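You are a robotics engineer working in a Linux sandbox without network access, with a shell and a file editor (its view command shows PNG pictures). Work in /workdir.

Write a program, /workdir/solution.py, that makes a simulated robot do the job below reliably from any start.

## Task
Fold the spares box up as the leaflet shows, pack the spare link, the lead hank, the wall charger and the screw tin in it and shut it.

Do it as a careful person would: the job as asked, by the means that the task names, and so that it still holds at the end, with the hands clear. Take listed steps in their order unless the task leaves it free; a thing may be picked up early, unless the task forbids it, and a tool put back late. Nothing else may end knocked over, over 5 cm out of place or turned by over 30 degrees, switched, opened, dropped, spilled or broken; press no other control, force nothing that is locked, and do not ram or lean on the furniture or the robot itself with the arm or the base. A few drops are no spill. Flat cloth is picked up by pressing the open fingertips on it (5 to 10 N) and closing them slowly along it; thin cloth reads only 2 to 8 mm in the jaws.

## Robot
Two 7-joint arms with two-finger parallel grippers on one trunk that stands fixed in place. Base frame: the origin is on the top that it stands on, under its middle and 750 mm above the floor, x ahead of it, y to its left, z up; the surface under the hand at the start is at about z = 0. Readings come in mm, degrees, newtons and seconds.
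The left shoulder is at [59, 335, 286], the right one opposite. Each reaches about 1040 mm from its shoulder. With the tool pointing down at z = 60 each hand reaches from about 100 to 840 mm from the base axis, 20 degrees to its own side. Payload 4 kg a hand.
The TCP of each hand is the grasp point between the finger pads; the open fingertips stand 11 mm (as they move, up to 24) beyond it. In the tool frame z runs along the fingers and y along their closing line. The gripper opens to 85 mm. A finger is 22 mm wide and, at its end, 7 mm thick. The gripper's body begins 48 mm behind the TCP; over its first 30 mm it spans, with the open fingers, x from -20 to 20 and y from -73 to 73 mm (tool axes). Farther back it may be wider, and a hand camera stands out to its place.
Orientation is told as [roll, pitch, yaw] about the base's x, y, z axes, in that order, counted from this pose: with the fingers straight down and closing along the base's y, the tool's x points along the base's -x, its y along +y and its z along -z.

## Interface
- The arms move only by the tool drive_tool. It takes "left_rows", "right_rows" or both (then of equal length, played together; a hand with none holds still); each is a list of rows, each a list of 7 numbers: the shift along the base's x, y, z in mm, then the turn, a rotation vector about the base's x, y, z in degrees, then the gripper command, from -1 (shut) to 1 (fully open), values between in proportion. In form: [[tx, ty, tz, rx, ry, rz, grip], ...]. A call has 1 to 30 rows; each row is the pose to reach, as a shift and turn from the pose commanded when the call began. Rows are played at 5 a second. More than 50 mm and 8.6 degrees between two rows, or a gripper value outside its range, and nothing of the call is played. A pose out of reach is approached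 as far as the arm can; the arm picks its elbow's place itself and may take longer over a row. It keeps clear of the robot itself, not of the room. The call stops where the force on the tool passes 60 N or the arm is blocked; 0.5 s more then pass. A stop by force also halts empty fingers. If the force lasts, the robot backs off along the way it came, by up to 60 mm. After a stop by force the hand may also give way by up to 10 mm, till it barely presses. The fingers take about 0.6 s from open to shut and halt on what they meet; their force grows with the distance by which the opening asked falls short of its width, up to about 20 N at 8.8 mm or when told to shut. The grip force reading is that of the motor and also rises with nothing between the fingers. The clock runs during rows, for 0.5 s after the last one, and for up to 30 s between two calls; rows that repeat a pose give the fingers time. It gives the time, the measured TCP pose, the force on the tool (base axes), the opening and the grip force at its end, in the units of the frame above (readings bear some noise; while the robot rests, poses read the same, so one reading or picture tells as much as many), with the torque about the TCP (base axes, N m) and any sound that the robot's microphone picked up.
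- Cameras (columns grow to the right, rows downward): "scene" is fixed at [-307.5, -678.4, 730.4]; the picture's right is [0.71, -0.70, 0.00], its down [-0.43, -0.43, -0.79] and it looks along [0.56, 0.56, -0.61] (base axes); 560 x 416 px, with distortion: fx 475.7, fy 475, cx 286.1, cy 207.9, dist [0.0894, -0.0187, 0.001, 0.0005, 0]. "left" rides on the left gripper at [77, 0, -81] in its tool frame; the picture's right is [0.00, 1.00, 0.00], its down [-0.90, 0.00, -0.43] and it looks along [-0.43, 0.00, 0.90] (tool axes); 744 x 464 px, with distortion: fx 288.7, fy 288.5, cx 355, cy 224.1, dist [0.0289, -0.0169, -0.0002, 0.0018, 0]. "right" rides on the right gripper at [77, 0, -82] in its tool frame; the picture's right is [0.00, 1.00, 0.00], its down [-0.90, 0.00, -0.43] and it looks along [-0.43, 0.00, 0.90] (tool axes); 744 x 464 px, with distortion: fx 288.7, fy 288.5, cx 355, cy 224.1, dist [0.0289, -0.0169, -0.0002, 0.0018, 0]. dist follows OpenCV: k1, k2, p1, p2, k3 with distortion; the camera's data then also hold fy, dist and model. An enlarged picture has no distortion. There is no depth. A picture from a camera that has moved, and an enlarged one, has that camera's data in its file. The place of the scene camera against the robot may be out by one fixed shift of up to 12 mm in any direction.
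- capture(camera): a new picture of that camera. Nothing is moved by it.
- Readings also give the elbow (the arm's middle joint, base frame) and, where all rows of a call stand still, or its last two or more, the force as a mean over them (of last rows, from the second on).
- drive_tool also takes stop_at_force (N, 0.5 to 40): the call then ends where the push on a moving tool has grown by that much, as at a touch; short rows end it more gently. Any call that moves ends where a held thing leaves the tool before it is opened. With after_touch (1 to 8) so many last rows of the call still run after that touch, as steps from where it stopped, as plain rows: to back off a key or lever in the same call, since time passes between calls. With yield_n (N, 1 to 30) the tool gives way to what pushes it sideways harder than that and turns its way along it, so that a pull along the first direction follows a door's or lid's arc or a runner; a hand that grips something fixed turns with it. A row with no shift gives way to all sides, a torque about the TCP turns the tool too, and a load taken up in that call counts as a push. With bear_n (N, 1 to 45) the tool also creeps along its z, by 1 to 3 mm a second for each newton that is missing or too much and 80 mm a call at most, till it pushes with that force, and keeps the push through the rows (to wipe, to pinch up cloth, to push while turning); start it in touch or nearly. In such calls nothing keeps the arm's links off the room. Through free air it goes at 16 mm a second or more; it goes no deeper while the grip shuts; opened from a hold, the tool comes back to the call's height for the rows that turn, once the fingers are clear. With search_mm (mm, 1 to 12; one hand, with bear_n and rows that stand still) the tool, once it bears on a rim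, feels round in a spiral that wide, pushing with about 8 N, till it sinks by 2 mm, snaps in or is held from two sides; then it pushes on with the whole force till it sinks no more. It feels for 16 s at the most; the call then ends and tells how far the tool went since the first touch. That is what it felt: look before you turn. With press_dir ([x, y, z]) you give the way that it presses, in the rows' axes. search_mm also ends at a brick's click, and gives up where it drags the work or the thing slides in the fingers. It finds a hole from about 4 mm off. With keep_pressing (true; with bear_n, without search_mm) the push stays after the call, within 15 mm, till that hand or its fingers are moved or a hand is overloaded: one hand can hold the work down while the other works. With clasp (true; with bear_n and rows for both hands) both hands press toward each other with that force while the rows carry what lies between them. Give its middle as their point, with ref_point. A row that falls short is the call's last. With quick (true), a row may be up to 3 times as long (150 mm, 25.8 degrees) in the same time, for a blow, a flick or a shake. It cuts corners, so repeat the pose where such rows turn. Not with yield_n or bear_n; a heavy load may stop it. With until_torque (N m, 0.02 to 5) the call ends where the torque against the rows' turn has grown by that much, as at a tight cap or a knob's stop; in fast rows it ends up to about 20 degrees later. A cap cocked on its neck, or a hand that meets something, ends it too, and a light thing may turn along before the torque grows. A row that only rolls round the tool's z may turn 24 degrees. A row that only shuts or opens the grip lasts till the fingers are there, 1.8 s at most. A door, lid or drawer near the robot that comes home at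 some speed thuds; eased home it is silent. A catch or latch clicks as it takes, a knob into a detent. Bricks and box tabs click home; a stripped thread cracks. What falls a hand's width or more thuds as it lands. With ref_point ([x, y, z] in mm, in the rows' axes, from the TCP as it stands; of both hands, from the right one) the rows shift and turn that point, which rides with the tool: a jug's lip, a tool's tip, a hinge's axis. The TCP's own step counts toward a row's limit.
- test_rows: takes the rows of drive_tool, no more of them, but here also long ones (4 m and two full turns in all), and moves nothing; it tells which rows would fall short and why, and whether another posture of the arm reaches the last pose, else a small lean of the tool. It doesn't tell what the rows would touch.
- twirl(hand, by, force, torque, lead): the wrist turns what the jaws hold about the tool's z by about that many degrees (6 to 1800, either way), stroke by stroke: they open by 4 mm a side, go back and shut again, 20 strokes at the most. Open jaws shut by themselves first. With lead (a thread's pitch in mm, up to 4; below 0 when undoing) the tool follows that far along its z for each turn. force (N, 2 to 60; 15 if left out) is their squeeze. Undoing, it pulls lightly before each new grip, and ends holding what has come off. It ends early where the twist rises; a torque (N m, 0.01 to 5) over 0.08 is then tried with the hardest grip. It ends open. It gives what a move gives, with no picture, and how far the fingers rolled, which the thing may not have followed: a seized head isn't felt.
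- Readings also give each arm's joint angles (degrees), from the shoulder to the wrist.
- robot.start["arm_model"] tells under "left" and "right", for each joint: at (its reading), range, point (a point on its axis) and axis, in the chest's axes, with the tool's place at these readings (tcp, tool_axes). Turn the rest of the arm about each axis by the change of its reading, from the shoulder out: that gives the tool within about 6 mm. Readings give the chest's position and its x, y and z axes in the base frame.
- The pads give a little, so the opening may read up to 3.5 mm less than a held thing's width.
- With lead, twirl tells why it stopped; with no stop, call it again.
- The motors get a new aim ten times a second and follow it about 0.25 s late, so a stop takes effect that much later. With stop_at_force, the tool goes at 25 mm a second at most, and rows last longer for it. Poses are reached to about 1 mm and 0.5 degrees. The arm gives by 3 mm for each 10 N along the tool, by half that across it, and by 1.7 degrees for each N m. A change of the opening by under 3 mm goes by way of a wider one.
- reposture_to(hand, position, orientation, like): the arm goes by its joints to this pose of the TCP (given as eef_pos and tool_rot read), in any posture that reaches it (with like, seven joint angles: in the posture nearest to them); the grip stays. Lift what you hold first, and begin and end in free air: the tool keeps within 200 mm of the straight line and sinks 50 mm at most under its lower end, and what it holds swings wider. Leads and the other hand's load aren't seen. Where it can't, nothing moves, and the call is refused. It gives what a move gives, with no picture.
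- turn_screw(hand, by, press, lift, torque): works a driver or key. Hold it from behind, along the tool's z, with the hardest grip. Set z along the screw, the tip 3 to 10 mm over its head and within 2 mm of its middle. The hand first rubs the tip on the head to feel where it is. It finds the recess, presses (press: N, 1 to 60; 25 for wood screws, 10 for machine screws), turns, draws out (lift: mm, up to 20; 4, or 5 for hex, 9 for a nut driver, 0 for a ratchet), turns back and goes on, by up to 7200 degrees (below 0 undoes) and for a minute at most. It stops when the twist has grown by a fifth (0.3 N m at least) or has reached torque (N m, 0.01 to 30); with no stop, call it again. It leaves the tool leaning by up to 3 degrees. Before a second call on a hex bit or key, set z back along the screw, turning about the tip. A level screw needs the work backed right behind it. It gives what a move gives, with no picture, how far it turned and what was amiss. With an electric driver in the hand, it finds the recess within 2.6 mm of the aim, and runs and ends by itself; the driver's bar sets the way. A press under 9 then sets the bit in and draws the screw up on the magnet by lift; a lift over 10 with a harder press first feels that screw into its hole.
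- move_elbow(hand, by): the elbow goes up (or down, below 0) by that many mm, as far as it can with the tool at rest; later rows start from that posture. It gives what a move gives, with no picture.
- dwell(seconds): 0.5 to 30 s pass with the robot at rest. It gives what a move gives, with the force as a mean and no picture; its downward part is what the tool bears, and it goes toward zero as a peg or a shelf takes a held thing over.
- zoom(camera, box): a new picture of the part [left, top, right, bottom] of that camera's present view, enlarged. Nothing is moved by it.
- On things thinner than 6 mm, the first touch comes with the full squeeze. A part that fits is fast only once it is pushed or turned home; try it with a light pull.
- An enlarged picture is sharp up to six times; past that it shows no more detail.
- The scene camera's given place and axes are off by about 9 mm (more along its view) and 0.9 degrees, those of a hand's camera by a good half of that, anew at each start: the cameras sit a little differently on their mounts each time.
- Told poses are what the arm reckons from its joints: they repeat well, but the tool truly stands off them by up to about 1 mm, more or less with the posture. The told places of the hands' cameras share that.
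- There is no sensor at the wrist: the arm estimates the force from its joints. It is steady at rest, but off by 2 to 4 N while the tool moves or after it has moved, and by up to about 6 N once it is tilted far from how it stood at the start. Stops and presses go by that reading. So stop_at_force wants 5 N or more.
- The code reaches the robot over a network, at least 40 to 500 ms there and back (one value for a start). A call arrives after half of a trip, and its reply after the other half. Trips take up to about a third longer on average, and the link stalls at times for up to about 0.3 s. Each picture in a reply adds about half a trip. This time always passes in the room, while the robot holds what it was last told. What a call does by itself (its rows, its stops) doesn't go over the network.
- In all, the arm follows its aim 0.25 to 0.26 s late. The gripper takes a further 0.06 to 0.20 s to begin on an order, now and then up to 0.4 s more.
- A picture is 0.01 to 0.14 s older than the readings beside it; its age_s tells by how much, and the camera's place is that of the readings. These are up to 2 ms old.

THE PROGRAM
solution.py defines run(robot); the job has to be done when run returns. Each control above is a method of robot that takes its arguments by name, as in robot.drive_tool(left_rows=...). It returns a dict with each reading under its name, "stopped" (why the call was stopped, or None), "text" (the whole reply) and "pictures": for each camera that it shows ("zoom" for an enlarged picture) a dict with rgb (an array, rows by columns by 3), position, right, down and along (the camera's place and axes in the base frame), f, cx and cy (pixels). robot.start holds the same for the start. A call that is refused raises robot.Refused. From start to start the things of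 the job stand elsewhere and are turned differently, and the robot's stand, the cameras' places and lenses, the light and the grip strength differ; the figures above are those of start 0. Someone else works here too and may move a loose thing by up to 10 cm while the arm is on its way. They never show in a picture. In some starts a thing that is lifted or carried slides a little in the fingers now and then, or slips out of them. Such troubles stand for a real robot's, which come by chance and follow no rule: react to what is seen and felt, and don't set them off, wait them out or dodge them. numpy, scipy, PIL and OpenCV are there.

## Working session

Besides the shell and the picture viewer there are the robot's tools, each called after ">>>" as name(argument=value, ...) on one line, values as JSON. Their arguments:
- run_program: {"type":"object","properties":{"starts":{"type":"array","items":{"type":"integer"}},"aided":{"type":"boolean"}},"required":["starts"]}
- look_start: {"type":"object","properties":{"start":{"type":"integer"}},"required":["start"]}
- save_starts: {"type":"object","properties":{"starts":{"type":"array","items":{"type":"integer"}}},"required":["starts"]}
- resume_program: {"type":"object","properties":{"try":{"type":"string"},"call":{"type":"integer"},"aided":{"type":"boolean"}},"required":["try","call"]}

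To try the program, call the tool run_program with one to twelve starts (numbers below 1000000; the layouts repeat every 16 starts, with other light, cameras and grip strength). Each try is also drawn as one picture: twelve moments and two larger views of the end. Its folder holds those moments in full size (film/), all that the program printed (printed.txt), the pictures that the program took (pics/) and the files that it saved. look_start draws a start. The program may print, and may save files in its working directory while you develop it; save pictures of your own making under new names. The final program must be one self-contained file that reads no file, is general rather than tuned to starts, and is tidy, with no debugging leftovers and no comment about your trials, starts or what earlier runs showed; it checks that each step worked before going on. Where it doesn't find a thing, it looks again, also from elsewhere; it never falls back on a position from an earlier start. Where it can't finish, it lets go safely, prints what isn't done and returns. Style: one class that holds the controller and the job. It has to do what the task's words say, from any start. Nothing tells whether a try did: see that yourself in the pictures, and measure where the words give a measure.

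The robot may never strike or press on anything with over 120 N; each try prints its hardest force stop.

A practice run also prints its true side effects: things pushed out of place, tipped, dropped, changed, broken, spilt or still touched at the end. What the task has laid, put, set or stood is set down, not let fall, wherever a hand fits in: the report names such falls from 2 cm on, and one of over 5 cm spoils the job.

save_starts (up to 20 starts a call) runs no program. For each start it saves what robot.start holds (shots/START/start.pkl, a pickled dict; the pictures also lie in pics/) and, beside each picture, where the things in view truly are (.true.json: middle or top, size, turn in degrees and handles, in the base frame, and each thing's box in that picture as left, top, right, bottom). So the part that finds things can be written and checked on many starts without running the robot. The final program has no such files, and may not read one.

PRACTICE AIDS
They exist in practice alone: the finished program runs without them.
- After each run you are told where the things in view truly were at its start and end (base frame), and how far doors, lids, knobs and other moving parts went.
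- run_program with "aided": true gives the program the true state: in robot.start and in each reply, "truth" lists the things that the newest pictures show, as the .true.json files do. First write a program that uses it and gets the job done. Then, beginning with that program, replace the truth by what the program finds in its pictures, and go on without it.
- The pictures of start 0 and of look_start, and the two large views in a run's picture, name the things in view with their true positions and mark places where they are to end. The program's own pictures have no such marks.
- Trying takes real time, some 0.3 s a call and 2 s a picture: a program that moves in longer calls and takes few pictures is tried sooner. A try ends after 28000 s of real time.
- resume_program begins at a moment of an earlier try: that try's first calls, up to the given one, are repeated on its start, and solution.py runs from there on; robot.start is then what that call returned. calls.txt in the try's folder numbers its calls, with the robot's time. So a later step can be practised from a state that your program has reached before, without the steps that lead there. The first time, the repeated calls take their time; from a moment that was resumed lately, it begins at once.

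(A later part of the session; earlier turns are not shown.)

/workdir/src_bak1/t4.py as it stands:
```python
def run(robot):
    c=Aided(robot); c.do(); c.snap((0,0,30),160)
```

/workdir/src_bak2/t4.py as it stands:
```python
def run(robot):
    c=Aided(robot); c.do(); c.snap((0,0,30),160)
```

```bash
cd /workdir; cat src/g_job.py src/z_dev.py src/t4.py src/t1.py; cat mk2.sh sm.sh; cat fake.py
```

```text
    # ------------------------------------------------------------------ the job

    def back_off(self):
        """After trouble: put down what is held, free the fingers and take both hands away."""
        if self.load and self.state[self.load + '_gripper_width'] > 1:
            try:
                self.set_down(self.load, 10)
            except Slipped:
                pass
        self.load = None
        for hand in HANDS:
            width = self.state[hand + '_gripper_width']
            if self.aim[hand][2] < 100:
                eased = changed(self.aim[hand], z=self.measured(hand)[2] + 4, opening=min(width + 14, 85) * (width > 1))
                self.go(hand, [eased] * 3)
        self.go_home(*sorted(HANDS, key=lambda hand: -self.aim[hand][2]))

    def until(self, what, done, act, tries=4):
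        """Look, and act until the look shows that the step is done."""
        for attempt in range(tries + 1):
            if done():
                return
            if attempt == tries:
                raise Trouble(f'could not {what}')
            try:
                act(attempt)
            except Trouble as trouble:
                print(f'While trying to {what}: {trouble}.')
                self.back_off()

    def stage(self, x, facing=0):
        """The box pose to start from when a place for some work is sought."""
        y = 35.0
        if self.leaflet is not None and self.leaflet[0] > 0:
            near = np.abs(self.leaflet[1]) - LEAFLET[1] / 2
            y = -np.sign(self.leaflet[1]) * max(y, 180 - near)
        return np.array([min(x, self.wall_x - 268), y, facing], float)

    def fold(self, name, least, work, wanted):
        def act(attempt):
            try:
                for side in SIDES:
                    if name == 'front wall' and self.angles[side + ' side'] < 83:
                        self.move_box(self.box, [side])
                        self.unsure.add(side + ' side')
                        self.see_box()
                self.perform(work(attempt), wanted)
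            finally:
                self.unsure.add(name)

        def done():
            self.see_box()
            return self.angles[name] + (name == 'inner wall') * self.angles['wall top'] >= least

        self.until(f'fold the {name}', done, act)

    def fold_tray(self):
        facing = 0 if abs(wrap(self.box[2])) < 90 else 180
        wanted = self.stage(222, facing)
        order = sorted(SIDES, key=lambda name: not self.cast(self.choices(self.side_work(SIGN[name])), self.box, 2))
        for name in order:
            self.fold(f'{name} side', 76, lambda attempt: self.side_work(SIGN[name], attempt), wanted)
        for name in order[::-1]:
            self.fold(f'{name} back ear', 80, lambda _: self.ear_work(SIGN[name], 1), wanted)
            self.fold(f'{name} front ear', 55, lambda _: self.ear_work(SIGN[name], -1), wanted)
        self.fold('inner wall', 55, self.curl_work, wanted)
        self.fold('front wall', 85, self.roll_work, wanted)

    def fold_lid(self):
        wanted = self.stage(min(160, self.edge_x - 205))
        for name in SIDES:
            self.fold(f'{name} lid wing', 78, lambda attempt: self.wing_work(SIGN[name], attempt), wanted)
        self.fold('lid flap', 72, self.flap_work, wanted)

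    def pack(self):
        for name, (_, place) in THINGS.items():
            def done():
                self.see_box()
                self.see_things()
                return self.is_packed(name)

            def act(_):
                self.carry(name, [(*to_base(place[:2], self.box), self.box[2] + place[2], CARD)])

            self.until(f'pack the {name}', done, act, 6)
            self.packed.append(name)

    def is_packed(self, name):
        balls = thing_balls(name, self.things[name])
        return bool((np.abs(from_base(balls, self.box) - (2, 0)) + balls[:, 3:] < (END - 2, SIDE)).all())

    def shut(self):
        self.fold('back wall', 9, self.lift_work, self.stage(175))
        self.fold('lid', 85, self.shut_work, self.stage(175))

    def do(self):
        self.survey()
        self.fold_tray()
        self.fold_lid()
        self.pack()
        self.shut()


import builtins, time
def print(*a):
    with open('log.txt','a') as f: builtins.print(*a,file=f)
np.set_printoptions(suppress=True,precision=1,linewidth=200)
SHORT={'left side':'SL','right side':'SR','left front ear':'eLF','right front ear':'eRF','left back ear':'eLB','right back ear':'eRB','front wall':'h1','wall top':'h2','inner wall':'h3','back wall':'BW','lid':'lid','lid flap':'flap','left lid wing':'WL','right lid wing':'WR'}
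class Dev(BoxJob):
    verbose=True; spy=False
    def __init__(s,robot):
        s.calls=0; super().__init__(Counter(robot,s)); s.truth={}; s.last={}; s.note(s.state); s.infold=False
    def resume(s,yaws,openings=(0,0)):
        for h,y,w in zip(HANDS,yaws,openings): s.aim[h][3]=y; s.aim[h]=s.measured(h); s.aim[h][6]=w
    def note(s,r):
        s.now=set()
        for t in r.get('truth') or []: n=t['name'].replace('spares box ',''); s.truth[n]=t; s.now.add(n)
        if 'lid' in s.now and 'back wall' not in s.now and s.box is not None and 'pivot' in s.truth['lid']:
            p=s.truth['lid']['pivot']; b=np.degrees(np.arctan2(p[2]-1.5,from_base(p,s.box)[0]-END))
            if p[2]>3: s.truth['back wall']=dict(s.truth.get('back wall',{}),now=round(b,1)); s.now.add('BWx')
    def true_box(s):
        L={'spares box':(0,0),'back wall':(66.6,0),'front wall':(-66.6,0),'left side':(0,96.45),'right side':(0,-96.45)}
        for n,q,par in (('lid',(104.5,0),['back wall']),('lid flap',(227.5,0),['back wall','lid'])):
            if all(k in s.truth and abs(s.truth[k]['now'])<2 for k in par): L[n]=q
        ks=[k for k in L if k in s.now]
        if len(ks)<2: return None
        A=np.array([L[k] for k in ks],float); P=np.array([s.truth[k].get('pivot',s.truth[k]['centre'])[:2] for k in ks])
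        a=np.degrees(np.angle((((P-P.mean(0))@[1,1j])*np.conj((A-A.mean(0))@[1,1j])).sum()))
        return np.array([*(P.mean(0)-spin(A.mean(0),a)),a])
    def go(s,hand,poses,step=35.,carrying=False,**o):
        n=len(s.heard)
        try: return super().go(hand,poses,step,carrying,**o)
        finally:
            r=s.state; s.note(r); now=s.now
            if s.spy and r[hand+'_eef_pos'][2]<200 and abs(r[hand+'_eef_pos'][2]-140)>2: s.note(s.robot.capture(camera='scene')); s.now|=now
            a={SHORT[k]:s.truth[k]['now'] for k in s.truth if k in SHORT}
            ch=' '.join('%s=%.0f'%(k,v) for k,v in sorted(a.items()) if abs(v-s.last.get(k,0))>1.9 and not s.last.__setitem__(k,v))
            b=s.true_box()
            if b is not None and not np.allclose(s.last.get('box',0),b,atol=1.5): s.last['box']=b; ch+=' box'+str(b)
            m=s.measured(hand); B=s.box if s.box is not None else np.zeros(3)
            g=lambda v:'('+','.join('%.0f'%x for x in v)+')'
            F=np.array(r[hand+'_wrist_force']); e=m[:3]-s.aim[hand][:3]
            if s.verbose and (m[2]<240 or ch or r['stopped']): print('%4.0f %s p%s e%s F%s w%.0f g%.0f'%(r['time'],hand[0],g([*from_base(m,B),m[2]]),g([*spin(e[:2],-B[2]),e[2]]),g([*spin(F[:2],-B[2]),F[2]]),r[hand+'_gripper_width'],r[hand+'_grip_force']),(r['stopped'] or '')[:70],s.heard[n:],'>>',ch)
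    def swing(s,hand,pose):
        t=s.state['time']; a=s.aim[hand]
        try: ok=super().swing(hand,pose)
        except Trouble: print(s.state['text']); raise
        s.note(s.state)
        print('%4.0f %s swing'%(s.state['time'],hand[0]),ok,a[:4],'->',pose[:6],'dt %.1f'%(s.state['time']-t),'e',(s.measured(hand)-pose)[:6],'dq',(s.state[hand+'_joint angles']-posture(hand,pose)).round())
        return ok
    def back_off(s):
        print(s.state['text']); super().back_off()
    def set_up(s,work,wanted):
        t=time.process_time(); c=super().set_up(work,wanted)
        print('  cast',c[0],'start',c[1][0][0],'hold',c[2],'press',c[3],'box',s.box,'cpu %.1f'%(time.process_time()-t)); return c
    def move_box(s,goal,*a):
        print('  move box',s.box,'->',goal,*a); return super().move_box(goal,*a)
    def snap(s,p=(0,0,20),r=160):
        cam=s.robot.capture(camera='scene')['pictures']['scene']; d=to_base(p,s.box)-cam['position']
        u,v=[cam['f']*(d@cam[k])/(d@cam['along'])+cam[c] for k,c in (('right','cx'),('down','cy'))]
        s.robot.zoom(camera='scene',box=[int(max(u-r*.7,0)),int(max(v-r*.6,0)),int(u+r*.7),int(v+r*.4)])
    def until(s,what,*a):
        print('==',what,'call',s.calls); s.spy=what in('fold the lid','fold the back wall'); return super().until(what,*a[:2],2 if what=='fold the lid' else 3)
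    def plan_carry(s,name,goals):
        t=time.process_time(); p=super().plan_carry(name,goals)
        print('  carry',name,s.things[name],p and (p[0],p[1][0],p[1][-1]),'cpu %.1f'%(time.process_time()-t)); return p
class Counter:
    def __init__(s,robot,owner): s.r=robot; s.o=owner; s.start=robot.start; s.Refused=robot.Refused
    def __getattr__(s,n):
        f=getattr(s.r,n)
        def g(*a,**k):
            s.o.calls+=1
            try: return f(*a,**k)
            except s.Refused as e: print('REFUSED',n,e); raise
        return g
import pickle
class Aided(Dev):
    nshot=0
    def mount_cam(s,hand):
        M=tool_axes(s.aim[hand])
        return s.aim[hand][:3]+M@[77,0,-81], np.array([[0,1,0],[-.9,0,-.43],[-.43,0,.9]])@M.T, dict(f=288.7,cx=365,cy=228)
    def shot(s,kind,hand,points=None):
        if points is None: r=s.robot.capture(camera=hand); pic=r['pictures'][hand]
        else:
            pos,ax,p=s.mount_cam(hand); d=(points-pos)@ax.T; uv=d[:,:2]/np.maximum(d[:,2:],20)*p['f']+[p['cx'],p['cy']]
            lo=np.maximum(uv.min(0)-20,0); hi=np.minimum(uv.max(0)+20,[744,464])
            r=s.robot.zoom(camera=hand,box=[int(v) for v in (*lo,*hi)]); pic=r['pictures']['zoom']
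        s.note(r); s.take(); pic=dict(pic); pic['rgb']=cv2.imencode('.png',pic['rgb'])[1]
        st={k:v for k,v in s.state.items() if k not in('pictures','truth')}
        pickle.dump(dict(kind=kind,hand=hand,pic=pic,state=st,aim=dict(s.aim),truth=dict(s.truth),now=set(s.now),box=s.box,angles=dict(s.angles),things=dict(s.things),leaflet=s.leaflet,unsure=set(s.unsure),call=s.calls),open('shot_%03d.pkl'%s.nshot,'wb')); s.nshot+=1
    def take(s):
        b=s.true_box()
        if b is not None: s.box=b
        for k in CREASES:
            if k in s.truth: s.angles[k]=s.truth[k]['now']
        for k in THINGS:
            if k in s.now or (k in s.truth and k not in s.things): s.things[k]=np.array([*s.truth[k]['centre'][:2],s.truth[k]['yaw']])
        t=s.truth.get('box leaflet')
        if t: s.leaflet=np.array([*t['centre'][:2],t['yaw']+90])
    def corners(s): return to_base(np.vstack(panels(s.angles)),s.box)
    def rest(s,h): s.go(h,[s.aim[h]])
    def survey(s):
        s.take()
        for h in HANDS:
            if s.aim[h][2]<330: s.go(h,[changed(s.aim[h],z=330)])
        s.go_home()
        for h in HANDS: s.shot('home',h)
        if abs(s.box[2])<90: s.wall_x=490
        else: s.edge_x=337
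        for h in HANDS:
            s.shot('flat',h,s.corners())
            s.travel(h,s.home(h,(230,110,310,180,0,0,0))); s.shot('cal',h); s.go_home(h)
        print('survey',s.box,s.leaflet,s.things)
    def see_box(s):
        s.go_home()
        if s.unsure or s.state is not getattr(s,'seen',None):
            for h in HANDS: s.shot('box',h,s.corners())
            s.seen=s.state
        if s.unsure: print('  seen',{SHORT[k]:v for k,v in s.angles.items() if abs(v)>2})
        s.unsure=set()
    def check_box(s,h):
        b=s.box; s.shot('check',h)
        if np.abs(wrap(s.box-b)).max()>5: raise Trouble('the box has moved')
        s.box=b
    def see_things(s):
        if s.state is not getattr(s,'seen2',None):
            for h in HANDS: s.shot('things',h)
            s.seen2=s.state
    def see_thing(s,name,hand):
        s.rest(hand); s.shot('thing '+name,hand)
def run(robot):
    c=Aided(robot)
    try: c.do()
    except Trouble as e: print('GAVE UP',e)
    print('END calls',c.calls,c.state['time'],c.angles); c.snap((0,0,30),160)
def run(robot):
    c=Aided(robot); c.resume((0,0)); c.wall_x=490; c.packed=list(THINGS)
    for h in HANDS: c.shot('box',h)
    c.leaflet=np.array([352.,-424,-1])
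    c.perform(c.lift_work(0),c.stage(175)); c.unsure={'x'}; c.see_box(); print('calls',c.calls)
    c.perform(c.shut_work(0),c.stage(175)); c.unsure={'x'}; c.see_box(); c.snap((0,0,30),100)
#!/bin/bash
cd /workdir/src; cat [a-y]_*.py z_dev.py "$@" > ../solution.py; python3 -m pyflakes ../solution.py 2>/dev/null | head
#!/bin/bash
# summary of a run number
for d in /workdir/runs/$1_start*; do echo -n "#### ${d##*_}: "; grep -E "^==|While|GAVE|END|REFUSED|click|Traceback|Error" $d/log.txt $d/printed.txt -h | cut -c1-110 | sed -E 's/ call [0-9]+//; s/== (fold|pack) the //; s/.*click.*/CLICK/; s/While trying to [a-z ]*: /!/; s/\{.*//' | uniq -c | sed -E 's/^ *1 //; s/^ *//' | tr '\n' '|' | sed -E 's/(left|right) (side|back ear|front ear|lid wing)\|/./g' | cut -c1-700; echo; done
import sys,json,glob,pickle,time,builtins,traceback
sys.path.insert(0,'/workdir')
import solution as S
from solution import *
print=builtins.print
S.print=builtins.print
from dev.arm import fk,track,LIM
POSE=json.load(open('/workdir/dev/true_pose.json'))
def layout(n):
    T={}
    for f in glob.glob(f'/workdir/shots/{n}/pics/*.true.json'):
        d=json.load(open(f)); d=d if isinstance(d,list) else d.get('things',d)
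        for t in d: T[t['name']]=t
    th={k:np.array([*T[k]['centre'][:2],T[k]['yaw']],float) for k in THINGS if k in T}
    guess={0:('screw tin',(130,-215,0)),4:('screw tin',(150,-230,0)),7:('screw tin',(150,-220,0)),11:('screw tin',(200,-215,0)),14:('spare link',(200,-220,170))}
    if n in guess: th[guess[n][0]]=np.array(guess[n][1],float)
    if n==4: th['wall charger']=np.array([40,-200,-80.])
    t=T.get('box leaflet'); lf=np.array([*t['centre'][:2],t['yaw']+90.]) if t else np.array([-200,400,0.])
    return np.array(POSE[str(n)]),th,lf
def elbow(hand,pose):
    s=np.array([59,335*SIGN[hand],286.]); w=wrists(pose); d=np.linalg.norm(w-s); e=(w-s)/d
    a=(421**2-315**2+d*d)/(2*d); h=np.sqrt(max(421**2-a*a,0)); up=np.array([0,0.3*SIGN[hand],1.]); up-=up@e*e
    return s+a*e+h*up/np.linalg.norm(up)
def links(hand,q):
    pt=fk(hand,q)[3]; return np.vstack([np.linspace(pt[1],pt[3],10),np.linspace(pt[3],pt[5],9)[1:]])
class R:
    Refused=KeyError
    def reposture_to(s,hand,position,orientation,like):
        c=s.c; q=track(hand,like,[c.target]*2)[-1][0]; q0=np.array(c.state[hand+'_joint angles']); c.nset+=1; c.calls+=1
        path=np.array([fk(hand,q0+(q-q0)*t)[0] for t in np.linspace(0,1,12)]); a,b=path[0],path[-1]
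        t=np.clip((path-a)@(b-a)/max((b-a)@(b-a),1),0,1); dev=np.linalg.norm(path-a-t[:,None]*(b-a),axis=1).max(); sink=min(a[2],b[2])-path[:,2].min()
        o=links(OTHER[hand],c.state[OTHER[hand]+'_joint angles']); arms=min(np.linalg.norm(links(hand,q0+(q-q0)*t)[:,None]-o,axis=2).min() for t in np.linspace(0,1,8))
        for k,v in (('dev',-dev),('sink',-sink),('arms',arms),('lim',np.minimum(q-LIM[:,0],LIM[:,1]-q)[[0,1,2,4,5,6]].min())):
            if v<c.worst.get(k,(1e9,))[0]: c.worst[k]=(round(v),c.stepname,hand,c.aim[hand].round(),c.target.round(),q0.round(),q.round())
        c.state[hand+'_joint angles']=q; c.state[hand+'_elbow']=links(hand,q)[9]; c.state['stopped']=None; return c.state
    def __init__(s,n): s.start=pickle.load(open(f'/workdir/shots/{n}/start.pkl','rb'))
EFFECT={'side':82,'lid wing':91,'lid flap':91,'back ear':90,'front ear':88,'inner wall':80,'back wall':19}
class Fake(BoxJob):
    def __init__(s,n,verbose=True):
        super().__init__(R(n)); s.state=dict(s.state); s.box,s.things,s.leaflet=layout(n); s.rows_n=0; s.calls=0; s.v=verbose; s.ev=[]; s.width=3; s.robot.c=s; s.worst={}; s.stepname=''; s.nset=0
        if abs(wrap(s.box[2]))<90: s.wall_x=490
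        else: s.edge_x=337
    def say(s,*a):
        if s.v: print('   ',*a)
    def measured(s,hand): return s.aim[hand].copy() if hasattr(s,'box') else super().measured(hand)
    def go(s,hand,poses,step=35.,carrying=False,**o):
        p=in_steps(s.aim[hand],poses,step); s.rows_n+=len(p); s.calls+=(len(p)+19)//20; s.aim[hand]=p[-1]
        tr=track(hand,s.state[hand+'_joint angles'],p); q=tr[-1][0]; s.state[hand+'_joint angles']=q
        o=links(OTHER[hand],s.state[OTHER[hand]+'_joint angles'])
        for (qq,err),pose in zip(tr,p):
            L=links(hand,qq); m=np.minimum(qq-LIM[:,0],LIM[:,1]-qq); m[3]+=10
            for k,v in (('err',-err),('lim',m.min()),('post',np.hypot(L[:,0],L[:,1]).min()),('arms',np.linalg.norm(L[:,None]-o,axis=2).min()),('elbow z',L[9,2]),('j2',qq[1])):
                if v<s.worst.get(k,(1e9,))[0]: s.worst[k]=(round(v),s.stepname,hand,pose.round(),qq.round())
        s.state[hand+'_elbow']=links(hand,q)[9]; s.state[hand+'_gripper_width']=max(p[-1,6],s.width); s.heard+=' click click'
        return False
    def travel(s,hand,goal):
        try: super().travel(hand,goal)
        except Trouble:
            s.say('NO WAY',hand,s.aim[hand],goal,'other',s.aim[OTHER[hand]],s.room(hand,goal)); raise
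    def swing(s,hand,pose): s.target=pose; return super().swing(hand,pose)
    def survey(s):
        s.go_home()
    def see_box(s): s.go_home()
    def check_box(s,h): pass
    def see_things(s): pass
    def see_thing(s,name,hand): s.width=THINGS[name][0][1]
    def move_box(s,goal,*a):
        s.width=3; s.say('move',s.box,'->',goal); b=s.box.copy(); super().move_box(goal,*a)
        if not np.allclose(b,s.box): s.ev.append('move')
    def press_tabs(s,*a): s.state[a[0]+'_gripper_width']=9; super().press_tabs(*a)
    def drag_box(s,goal): s.ev.append('drag'); super().drag_box(goal)
    def plan_carry(s,name,goals):
        t=time.time(); s.stepname=name; p=super().plan_carry(name,goals); s.ev.append(name.split()[1])
        s.say('carry',name,s.things[name],len(goals),p and (p[0],p[1][0],p[1][-1]),'%.1fs'%(time.time()-t)); return p
    def set_up(s,work,wanted):
        t=time.time(); c=super().set_up(work,wanted); s.say('cast',c[0],c[1][0][0],c[2],c[3],'%.1fs'%(time.time()-t)); return c
    def fold(s,name,least,work,wanted):
        s.say('==',name); s.stepname=name
        if name=='front wall':
            for k in SIDES: s.move_box(s.box,[k])
            s.width=9
        s.perform(work(0),wanted)
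        for k,v in EFFECT.items():
            if name.endswith(k): s.angles[name]=v
        if name.endswith('side'):
            for e in ('front','back'): s.angles[name.replace('side',e+' ear')]=-43
        if name=='front wall': s.angles.update({'front wall':89,'wall top':86,'inner wall':93,'left side':89,'right side':89,'left front ear':89,'right front ear':89})
        if name in('inner wall','front wall'): s.box=s.box+[*spin([7,0],s.box[2]),0]
        if name=='lid flap': s.box=s.box+[-5,0,0]
    def until(s,what,done,act,tries=4):
        for k in range(3):
            act(0)
            if done(): return
        raise Trouble(what)
if __name__=='__main__':
    ns=[int(a) for a in sys.argv[1:] if a.isdigit()]
    for n in ns:
        c=Fake(n,'v' in sys.argv); t=time.time()
        try: c.do(); r='ok'
        except Trouble as e: r='TROUBLE %s'%e
        print(n,r,'calls',c.calls,'rows',c.rows_n,'cpu %.0f'%(time.time()-t),c.box,c.ev,'settles',c.nset,flush=True)
        for k,v in c.worst.items():
            if v[0]<dict(err=-1,lim=5,post=50,arms=112,dev=-180,sink=-30,j2=-15).get(k,450): print('      ',k,*v,flush=True)
```

```bash
cd /workdir; ./mk2.sh t4.py; tail -8 solution.py
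```

```text
            s.seen2=s.state
    def see_thing(s,name,hand):
        s.rest(hand); s.shot('thing '+name,hand)
def run(robot):
    c=Aided(robot)
    try: c.do()
    except Trouble as e: print('GAVE UP',e)
    print('END calls',c.calls,c.state['time'],c.angles); c.snap((0,0,30),160)
```

>>> run_program(starts=[0,1,3,4,6,10], aided=true)

```text
start 0: the program ran to its end; ended at 588 s after 221 calls; force stops 0; side effects: spares left dust is still touched; picture: runs/065_start0/film.png
truly, at the start (base frame, mm): spares box middle [169.0, -8.0, 2.0], turned -86.0 degrees; spare link middle [83.0, 185.0, 8.0], turned 21.0 degrees; spares box inside top [171.0, -8.0, 3.0], turned -86.0 degrees; lead hank middle [213.0, 215.0, 11.0], turned -23.0 degrees; wall charger middle [30.0, -215.0, 11.0], turned -66.0 degrees; box leaflet middle [352.0, -424.0, 133.0], turned -91.0 degrees; spares box right lid wing middle [344.0, -103.0, 2.0], turned to 0.0 degrees (shut 90.0, open 0.0); spares box left lid wing middle [331.0, 109.0, 2.0], turned to 0.0 degrees (shut 90.0, open 0.0); spares box right back ear middle [261.0, -118.0, 2.0], turned to 0.0 degrees (shut 90.0, open 0.0); spares box lid flap middle [411.0, 7.0, 2.0], turned to 0.0 degrees (shut 90.0, open 0.0); spares box lid middle [335.0, 3.0, 2.0], turned to -0.0 degrees (shut 90.0, open 0.0); spares box left back ear middle [246.0, 113.0, 2.0], turned to 0.0 degrees (shut 90.0, open 0.0); spares box right side middle [176.0, -123.0, 2.0], turned to 0.0 degrees (shut 90.0, open 0.0); spares box back wall middle [255.0, -2.0, 2.0], turned to -0.0 degrees (shut 90.0, open 0.0); spares box left side middle [162.0, 107.0, 2.0], turned to 0.0 degrees (shut 90.0, open 0.0); spares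 box right front ear middle [90.0, -129.0, 2.0], turned to 0.0 degrees (shut 90.0, open 0.0)
truly, at the end (base frame, mm): spares box middle [135.0, 59.0, 108.0], turned -51.0 degrees; spare link middle [83.0, 185.0, 8.0], turned 21.0 degrees; spares box inside top [133.0, 58.0, 108.0], turned -51.0 degrees; lead hank middle [213.0, 215.0, 11.0], turned -23.0 degrees; wall charger middle [30.0, -215.0, 11.0], turned -66.0 degrees; screw tin middle [110.0, -235.0, 9.0], turned -73.0 degrees; spares box left front ear middle [151.0, 142.0, 167.0], turned to 81.1 degrees (shut 90.0, open 0.0); spares box left side middle [97.0, 103.0, 191.0], turned to 82.4 degrees (shut 90.0, open 0.0); spares box front wall middle [183.0, 121.0, 100.0], turned to 52.8 degrees (shut 90.0, open 0.0); spares box wall top middle [180.0, 142.0, 92.0], turned to 32.7 degrees (shut 90.0, open 0.0); spares box inner wall middle [162.0, 135.0, 89.0], turned to 80.7 degrees (shut 90.0, open 0.0); spares box left back ear middle [55.0, 55.0, 171.0], turned to 91.0 degrees (shut 90.0, open 0.0); spares box right front ear middle [190.0, 92.0, 31.0], turned to 85.6 degrees (shut 90.0, open 0.0); spares box back wall middle [71.0, 1.0, 110.0], turned to 1.0 degrees (shut 90.0, open 0.0); spares box right side middle [149.0, 40.0, 12.0], turned to 86.9 degrees (shut 90.0, open 0.0); spares box left lid wing middle [-18.0, -20.0, 208.0], turned to -0.1 degrees (shut 90.0, open 0.0)
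truly, parts that move: spares box right lid wing turns from 90 (shut) to 0 (open) degrees: 0 at the start, 0 to 0.1 on the way, 0.1 at the end; spares box left lid wing turns from 90 (shut) to 0 (open) degrees: 0 at the start, -0.1 to 0.1 on the way, -0.1 at the end; spares box right back ear turns from 90 (shut) to 0 (open) degrees: 0 at the start, -77.5 to 172 on the way, 90.1 at the end; spares box lid flap turns from 90 (shut) to 0 (open) degrees: 0 at the start, 0 to 0 on the way, 0 at the end; spares box lid turns from 90 (shut) to 0 (open) degrees: -0 at the start, -0.4 to -0 on the way, -0 at the end; spares box left back ear turns from 90 (shut) to 0 (open) degrees: 0 at the start, -51 to 172 on the way, 91 at the end; spares box right side turns from 90 (shut) to 0 (open) degrees: 0 at the start, 0 to 160.6 on the way, 86.9 at the end; spares box back wall turns from 90 (shut) to 0 (open) degrees: -0 at the start, -1.1 to 1 on the way, 1 at the end

start 1: the program ran to its end; ended at 581 s after 243 calls; force stops 0; side effects: spares leaflet is still touched; picture: runs/065_start1/film.png
truly, at the start (base frame, mm): spares box middle [194.0, 44.0, 2.0], turned -90.0 degrees; spare link middle [9.0, 217.0, 8.0], turned 17.0 degrees; spares box inside top [196.0, 44.0, 3.0], turned -90.0 degrees; lead hank middle [254.0, 259.0, 11.0], turned 26.0 degrees; wall charger middle [68.0, -147.0, 11.0], turned -50.0 degrees; screw tin middle [149.0, -161.0, 9.0], turned -74.0 degrees; spares box right lid wing middle [363.0, -63.0, 2.0], turned to 0.0 degrees (shut 90.0, open 0.0); spares box lid middle [361.0, 43.0, 2.0], turned to -0.0 degrees (shut 90.0, open 0.0); spares box lid flap middle [437.0, 43.0, 2.0], turned to 0.0 degrees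 (shut 90.0, open 0.0); spares box right back ear middle [279.0, -71.0, 2.0], turned to 0.0 degrees (shut 90.0, open 0.0); spares box back wall middle [280.0, 44.0, 2.0], turned to -0.0 degrees (shut 90.0, open 0.0); spares box left lid wing middle [364.0, 149.0, 2.0], turned to 0.0 degrees (shut 90.0, open 0.0); spares box right side middle [194.0, -71.0, 2.0], turned to 0.0 degrees (shut 90.0, open 0.0); spares box left back ear middle [280.0, 159.0, 2.0], turned to 0.0 degrees (shut 90.0, open 0.0); box leaflet middle [340.0, -305.0, 133.0], turned -92.0 degrees; spares box left side middle [195.0, 160.0, 2.0], turned to 0.0 degrees (shut 90.0, open 0.0)
truly, at the end (base frame, mm): spares box middle [203.0, 40.0, 109.0], turned -147.0 degrees; spare link middle [9.0, 217.0, 8.0], turned 17.0 degrees; spares box inside top [201.0, 40.0, 110.0], turned -147.0 degrees; lead hank middle [254.0, 259.0, 11.0], turned 26.0 degrees; wall charger middle [57.0, -159.0, 11.0], turned -45.0 degrees; screw tin middle [93.0, -180.0, 9.0], turned -98.0 degrees; spares box left side middle [201.0, 61.0, 208.0], turned to 82.0 degrees (shut 90.0, open 0.0); spares box left front ear middle [240.0, 110.0, 176.0], turned to 82.8 degrees (shut 90.0, open 0.0); spares box left back ear middle [154.0, 14.0, 196.0], turned to 87.6 degrees (shut 90.0, open 0.0); spares box left lid wing middle [119.0, -86.0, 237.0], turned to 0.1 degrees (shut 90.0, open 0.0); spares box inner wall middle [220.0, 127.0, 100.0], turned to 84.0 degrees (shut 90.0, open 0.0); spares box wall top middle [239.0, 130.0, 98.0], turned to 15.6 degrees (shut 90.0, open 0.0); spares box front wall middle [244.0, 108.0, 99.0], turned to 52.5 degrees (shut 90.0, open 0.0); spares box back wall middle [149.0, -25.0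, 121.0], turned to -10.5 degrees (shut 90.0, open 0.0); spares box lid flap middle [68.0, -157.0, 142.0], turned to -1.3 degrees (shut 90.0, open 0.0); spares box lid middle [107.0, -93.0, 132.0], turned to 0.3 degrees (shut 90.0, open 0.0)
truly, parts that move: spares box right lid wing turns from 90 (shut) to 0 (open) degrees: 0 at the start, 0 to 0 on the way, 0 at the end; spares box lid turns from 90 (shut) to 0 (open) degrees: -0 at the start, -0.3 to 0.3 on the way, 0.3 at the end; spares box lid flap turns from 90 (shut) to 0 (open) degrees: 0 at the start, -1.3 to 0 on the way, -1.3 at the end; spares box right back ear turns from 90 (shut) to 0 (open) degrees: 0 at the start, -74.1 to 172 on the way, 88.7 at the end; spares box back wall turns from 90 (shut) to 0 (open) degrees: -0 at the start, -10.5 to 0.4 on the way, -10.5 at the end; spares box left lid wing turns from 90 (shut) to 0 (open) degrees: 0 at the start, 0 to 0.1 on the way, 0.1 at the end; spares box right side turns from 90 (shut) to 0 (open) degrees: 0 at the start, -0.1 to 160.3 on the way, 81.8 at the end; spares box left back ear turns from 90 (shut) to 0 (open) degrees: 0 at the start, -76 to 172 on the way, 87.6 at the end

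start 3: the program ran to its end; ended at 644 s after 261 calls; force stops 0; side effects: spares front is still touched; spares inner is still touched; spares right dust is still touched; picture: runs/065_start3/film.png
truly, at the start (base frame, mm): spares box middle [166.0, -21.0, 2.0], turned 86.0 degrees; spare link middle [236.0, -241.0, 8.0], turned 164.0 degrees; spares box inside top [165.0, -21.0, 3.0], turned 86.0 degrees; lead hank middle [43.0, -215.0, 11.0], turned 146.0 degrees; wall charger middle [152.0, 163.0, 11.0], turned 111.0 degrees; screw tin middle [73.0, 227.0, 9.0], turned 84.0 degrees; spares box right front ear middle [262.0, 87.0, 2.0], turned to 0.0 degrees (shut 90.0, open 0.0); spares box inner wall middle [296.0, -31.0, 2.0], turned to 0.0 degrees (shut 90.0, open 0.0); spares box wall top middle [274.0, -30.0, 2.0], turned to -0.0 degrees (shut 90.0, open 0.0); spares box front wall middle [252.0, -28.0, 2.0], turned to -0.0 degrees (shut 90.0, open 0.0); spares box right side middle [175.0, 94.0, 2.0], turned to 0.0 degrees (shut 90.0, open 0.0); spares box left front ear middle [244.0, -143.0, 2.0], turned to 0.0 degrees (shut 90.0, open 0.0); spares box right back ear middle [91.0, 100.0, 2.0], turned to 0.0 degrees (shut 90.0, open 0.0); spares box left side middle [157.0, -136.0, 2.0], turned to 0.0 degrees (shut 90.0, open 0.0); spares box back wall middle [81.0, -14.0, 2.0], turned to -0.0 degrees (shut 90.0, open 0.0)
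truly, at the end (base frame, mm): spares box middle [215.0, -386.0, 361.0], turned 124.0 degrees; spare link middle [236.0, -241.0, 8.0], turned 164.0 degrees; spares box inside top [213.0, -387.0, 362.0], turned 124.0 degrees; lead hank middle [16.0, -228.0, 11.0], turned 106.0 degrees; wall charger middle [200.0, 241.0, 11.0], turned 90.0 degrees; screw tin middle [73.0, 227.0, 9.0], turned 84.0 degrees; spares box left front ear middle [309.0, -412.0, 376.0], turned to 89.9 degrees (shut 90.0, open 0.0); spares box wall top middle [268.0, -353.0, 401.0], turned to 58.8 degrees (shut 90.0, open 0.0); spares box inner wall middle [265.0, -353.0, 384.0], turned to 120.4 degrees (shut 90.0, open 0.0); spares box front wall middle [270.0, -350.0, 381.0], turned to 90.7 degrees (shut 90.0, open 0.0); spares box left side middle [270.0, -467.0, 372.0], turned to 88.3 degrees (shut 90.0, open 0.0); spares box left back ear middle [205.0, -485.0, 373.0], turned to 88.0 degrees (shut 90.0, open 0.0); spares box right front ear middle [226.0, -291.0, 387.0], turned to 89.9 degrees (shut 90.0, open 0.0); spares box back wall middle [165.0, -418.0, 341.0], turned to -109.3 degrees (shut 90.0, open 0.0); spares box right side middle [161.0, -307.0, 387.0], turned to 88.3 degrees (shut 90.0, open 0.0); spares box left lid wing middle [248.0, -482.0, 257.0], turned to -0.3 degrees (shut 90.0, open 0.0)
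truly, parts that move: spares box right front ear turns from 90 (shut) to 0 (open) degrees: 0 at the start, -78.6 to 165.6 on the way, 89.9 at the end; spares box inner wall turns from 90 (shut) to 0 (open) degrees: 0 at the start, 0 to 154.7 on the way, 120.4 at the end; spares box wall top turns from 90 (shut) to 0 (open) degrees: -0 at the start, -0 to 75.1 on the way, 58.8 at the end; spares box front wall turns from 90 (shut) to 0 (open) degrees: -0 at the start, -0.3 to 90.8 on the way, 90.7 at the end; spares box right side turns from 90 (shut) to 0 (open) degrees: 0 at the start, 0 to 160.8 on the way, 88.3 at the end; spares box left front ear turns from 90 (shut) to 0 (open) degrees: 0 at the start, -78.7 to 166.3 on the way, 89.9 at the end; spares box right back ear turns from 90 (shut) to 0 (open) degrees: 0 at the start, -78.5 to 172 on the way, 88 at the end; spares box left side turns from 90 (shut) to 0 (open) degrees: 0 at the start, 0 to 160.8 on the way, 88.3 at the end

start 4: the program ran to its end; ended at 467 s after 177 calls; force stops 0; side effects: none; picture: runs/065_start4/film.png
truly, at the start (base frame, mm): spares box middle [197.0, -7.0, 2.0], turned -102.0 degrees; spare link middle [16.0, 170.0, 8.0], turned 26.0 degrees; spares box inside top [199.0, -8.0, 3.0], turned -102.0 degrees; lead hank middle [154.0, 215.0, 11.0], turned -15.0 degrees; spares box right lid wing middle [340.0, -146.0, 2.0], turned to 0.0 degrees (shut 90.0, open 0.0); spares box lid flap middle [434.0, -58.0, 2.0], turned to 0.0 degrees (shut 90.0, open 0.0); spares box left lid wing middle [384.0, 61.0, 2.0], turned to 0.0 degrees (shut 90.0, open 0.0); spares box lid middle [360.0, -42.0, 2.0], turned to -0.0 degrees (shut 90.0, open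 0.0); spares box left back ear middle [304.0, 88.0, 2.0], turned to 0.0 degrees (shut 90.0, open 0.0); spares box right back ear middle [256.0, -138.0, 2.0], turned to 0.0 degrees (shut 90.0, open 0.0); box leaflet middle [357.0, -409.0, 133.0], turned -82.0 degrees; spares box back wall middle [281.0, -25.0, 2.0], turned to -0.0 degrees (shut 90.0, open 0.0); spares box left side middle [221.0, 106.0, 2.0], turned to 0.0 degrees (shut 90.0, open 0.0); spares box right side middle [173.0, -120.0, 2.0], turned to 0.0 degrees (shut 90.0, open 0.0); spares box left front ear middle [137.0, 124.0, 2.0], turned to 0.0 degrees (shut 90.0, open 0.0); spares box right front ear middle [88.0, -102.0, 2.0], turned to 0.0 degrees (shut 90.0, open 0.0)
truly, at the end (base frame, mm): spares box middle [223.0, 37.0, 2.0], turned -90.0 degrees; spare link middle [16.0, 170.0, 8.0], turned 26.0 degrees; spares box inside top [225.0, 37.0, 3.0], turned -90.0 degrees; lead hank middle [154.0, 215.0, 11.0], turned -15.0 degrees; wall charger middle [116.0, -201.0, 11.0], turned -122.0 degrees; screw tin middle [186.0, -190.0, 9.0], turned -91.0 degrees; spares box left side middle [223.0, 140.0, 20.0], turned to 69.8 degrees (shut 90.0, open 0.0); spares box left front ear middle [158.0, 118.0, 27.0], turned to 84.6 degrees (shut 90.0, open 0.0); spares box left back ear middle [286.0, 119.0, 27.0], turned to 90.5 degrees (shut 90.0, open 0.0); spares box right side middle [223.0, -67.0, 19.0], turned to 68.3 degrees (shut 90.0, open 0.0); spares box right front ear middle [157.0, -45.0, 28.0], turned to 84.8 degrees (shut 90.0, open 0.0); spares box right back ear middle [286.0, -47.0, 27.0], turned to 90.4 degrees (shut 90.0, open 0.0); box leaflet middle [357.0, -409.0, 133.0], turned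 -82.0 degrees; spares box front wall middle [137.0, 37.0, 2.0], turned to 0.0 degrees (shut 90.0, open 0.0); spares box wall top middle [115.0, 37.0, 2.0], turned to 0.4 degrees (shut 90.0, open 0.0); spares box back wall middle [309.0, 37.0, 2.0], turned to 0.0 degrees (shut 90.0, open 0.0)
truly, parts that move: spares box right lid wing turns from 90 (shut) to 0 (open) degrees: 0 at the start, 0 to 0 on the way, 0 at the end; spares box lid flap turns from 90 (shut) to 0 (open) degrees: 0 at the start, 0 to 0 on the way, 0 at the end; spares box left lid wing turns from 90 (shut) to 0 (open) degrees: 0 at the start, 0 to 0 on the way, 0 at the end; spares box lid turns from 90 (shut) to 0 (open) degrees: -0 at the start, -0.1 to 0.1 on the way, -0.1 at the end; spares box left back ear turns from 90 (shut) to 0 (open) degrees: 0 at the start, -73.2 to 172 on the way, 90.5 at the end; spares box right back ear turns from 90 (shut) to 0 (open) degrees: 0 at the start, -72.5 to 172 on the way, 90.4 at the end; spares box back wall turns from 90 (shut) to 0 (open) degrees: -0 at the start, -0.1 to 0.4 on the way, 0 at the end; spares box left side turns from 90 (shut) to 0 (open) degrees: 0 at the start, 0 to 160.1 on the way, 69.8 at the end

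start 6: the program ran to its end; ended at 1051 s after 463 calls; force stops 0; side effects: none; picture: runs/065_start6/film.png
truly, at the start (base frame, mm): spares box middle [188.0, -25.0, 2.0], turned -79.0 degrees; spare link middle [23.0, 146.0, 8.0], turned 6.0 degrees; spares box inside top [189.0, -24.0, 3.0], turned -79.0 degrees; lead hank middle [211.0, 175.0, 11.0], turned 20.0 degrees; wall charger middle [30.0, -238.0, 11.0], turned -109.0 degrees; screw tin middle [181.0, -270.0, 9.0], turned -112.0 degrees; box leaflet middle [327.0, -409.0, 133.0], turned -91.0 degrees; spares box lid middle [351.0, 6.0, 2.0], turned to -0.0 degrees (shut 90.0, open 0.0); spares box left lid wing middle [334.0, 111.0, 2.0], turned to 0.0 degrees (shut 90.0, open 0.0); spares box lid flap middle [426.0, 20.0, 2.0], turned to 0.0 degrees (shut 90.0, open 0.0); spares box back wall middle [272.0, -9.0, 2.0], turned to -0.0 degrees (shut 90.0, open 0.0); spares box left back ear middle [250.0, 104.0, 2.0], turned to 0.0 degrees (shut 90.0, open 0.0); spares box right back ear middle [293.0, -122.0, 2.0], turned to 0.0 degrees (shut 90.0, open 0.0); spares box right lid wing middle [373.0, -98.0, 2.0], turned to 0.0 degrees (shut 90.0, open 0.0); spares box right side middle [209.0, -138.0, 2.0], turned to 0.0 degrees (shut 90.0, open 0.0); spares box left side middle [166.0, 89.0, 2.0], turned to 0.0 degrees (shut 90.0, open 0.0)
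truly, at the end (base frame, mm): spares box middle [154.0, 30.0, 2.0], turned -87.0 degrees; spare link middle [190.0, 8.0, 11.0], turned 93.0 degrees; spares box inside top [156.0, 30.0, 3.0], turned -87.0 degrees; lead hank middle [153.0, 83.0, 14.0], turned 3.0 degrees; wall charger middle [144.0, -23.0, 14.0], turned -87.0 degrees; screw tin middle [141.0, 31.0, 12.0], turned -116.0 degrees; spares box left back ear middle [213.0, 109.0, 21.0], turned to 89.6 degrees (shut 90.0, open 0.0); spares box left side middle [149.0, 127.0, 21.0], turned to 88.6 degrees (shut 90.0, open 0.0); spares box left lid wing middle [316.0, 131.0, 26.0], turned to 90.5 degrees (shut 90.0, open 0.0); spares box right side middle [160.0, -66.0, 21.0], turned to 89.3 degrees (shut 90.0, open 0.0); spares box right back ear middle [222.0, -41.0, 21.0], turned to 89.9 degrees (shut 90.0, open 0.0); box leaflet middle [327.0, -409.0, 133.0], turned -91.0 degrees; spares box right lid wing middle [326.0, -52.0, 26.0], turned to 90.6 degrees (shut 90.0, open 0.0); spares box wall top middle [91.0, 27.0, 40.0], turned to 83.9 degrees (shut 90.0, open 0.0); spares box back wall middle [240.0, 35.0, 4.0], turned to 6.5 degrees (shut 90.0, open 0.0); spares box inner wall middle [95.0, 27.0, 22.0], turned to 95.0 degrees (shut 90.0, open 0.0)
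truly, parts that move: spares box lid turns from 90 (shut) to 0 (open) degrees: -0 at the start, -1 to 4.3 on the way, -0.6 at the end; spares box left lid wing turns from 90 (shut) to 0 (open) degrees: 0 at the start, 0 to 172 on the way, 90.5 at the end; spares box lid flap turns from 90 (shut) to 0 (open) degrees: 0 at the start, 0 to 172 on the way, 89.4 at the end; spares box back wall turns from 90 (shut) to 0 (open) degrees: -0 at the start, -0.2 to 14.6 on the way, 6.5 at the end; spares box left back ear turns from 90 (shut) to 0 (open) degrees: 0 at the start, -77.2 to 172 on the way, 89.6 at the end; spares box right back ear turns from 90 (shut) to 0 (open) degrees: 0 at the start, -62.1 to 172 on the way, 89.9 at the end; spares box right lid wing turns from 90 (shut) to 0 (open) degrees: 0 at the start, 0 to 172 on the way, 90.6 at the end; spares box right side turns from 90 (shut) to 0 (open) degrees: 0 at the start, 0 to 156.9 on the way, 89.3 at the end

start 10: the program ran to its end; ended at 1025 s after 361 calls; force stops 0; side effects: none; picture: runs/065_start10/film.png
truly, at the start (base frame, mm): spares box middle [136.0, -2.0, 2.0], turned 92.0 degrees; spare link middle [177.0, -259.0, 8.0], turned -150.0 degrees; spares box inside top [134.0, -2.0, 3.0], turned 92.0 degrees; lead hank middle [41.0, -251.0, 11.0], turned 178.0 degrees; wall charger middle [218.0, 193.0, 11.0], turned 129.0 degrees; screw tin middle [133.0, 185.0, 9.0], turned 99.0 degrees; spares box inner wall middle [266.0, 2.0, 2.0], turned to 0.0 degrees (shut 90.0, open 0.0); spares box wall top middle [244.0, 1.0, 2.0], turned to -0.0 degrees (shut 90.0, open 0.0); spares box right front ear middle [219.0, 116.0, 2.0], turned to 0.0 degrees (shut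 90.0, open 0.0); spares box front wall middle [222.0, 0.0, 2.0], turned to -0.0 degrees (shut 90.0, open 0.0); spares box left front ear middle [226.0, -115.0, 2.0], turned to 0.0 degrees (shut 90.0, open 0.0); spares box right side middle [133.0, 113.0, 2.0], turned to 0.0 degrees (shut 90.0, open 0.0); spares box left side middle [140.0, -118.0, 2.0], turned to 0.0 degrees (shut 90.0, open 0.0)
truly, at the end (base frame, mm): spares box middle [170.0, 28.0, 2.0], turned 93.0 degrees; spare link middle [177.0, -259.0, 8.0], turned -150.0 degrees; spares box inside top [168.0, 28.0, 3.0], turned 93.0 degrees; lead hank middle [41.0, -251.0, 11.0], turned 178.0 degrees; wall charger middle [250.0, 270.0, 11.0], turned 90.0 degrees; screw tin middle [175.0, 255.0, 9.0], turned 120.0 degrees; spares box right front ear middle [232.0, 108.0, 24.0], turned to 83.0 degrees (shut 90.0, open 0.0); spares box right side middle [164.0, 127.0, 21.0], turned to 81.9 degrees (shut 90.0, open 0.0); spares box inner wall middle [255.0, 33.0, 46.0], turned to -3.2 degrees (shut 90.0, open 0.0); spares box left side middle [176.0, -71.0, 21.0], turned to 81.8 degrees (shut 90.0, open 0.0); spares box right back ear middle [102.0, 102.0, 23.0], turned to 89.5 degrees (shut 90.0, open 0.0); spares box left front ear middle [240.0, -44.0, 24.0], turned to 83.6 degrees (shut 90.0, open 0.0); spares box wall top middle [265.0, 34.0, 27.0], turned to 85.7 degrees (shut 90.0, open 0.0); spares box left back ear middle [111.0, -53.0, 23.0], turned to 89.4 degrees (shut 90.0, open 0.0); spares box front wall middle [252.0, 33.0, 13.0], turned to 35.6 degrees (shut 90.0, open 0.0); spares box back wall middle [84.0, 23.0, 2.0], turned to -0.1 degrees (shut 90.0, open 0.0)
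truly, parts that move: spares box inner wall turns from 90 (shut) to 0 (open) degrees: 0 at the start, -34.3 to 57.4 on the way, -3.2 at the end; spares box wall top turns from 90 (shut) to 0 (open) degrees: -0 at the start, -0 to 143 on the way, 85.7 at the end; spares box right front ear turns from 90 (shut) to 0 (open) degrees: 0 at the start, -72.7 to 159.9 on the way, 83 at the end; spares box front wall turns from 90 (shut) to 0 (open) degrees: -0 at the start, -0.4 to 87.6 on the way, 35.6 at the end; spares box left front ear turns from 90 (shut) to 0 (open) degrees: 0 at the start, -72.4 to 161.6 on the way, 83.6 at the end; spares box right side turns from 90 (shut) to 0 (open) degrees: 0 at the start, 0 to 159.9 on the way, 81.9 at the end; spares box left side turns from 90 (shut) to 0 (open) degrees: 0 at the start, 0 to 159.9 on the way, 81.8 at the end; spares box right back ear turns from 90 (shut) to 0 (open) degrees: 0 at the start, -72.7 to 172 on the way, 89.5 at the end
```

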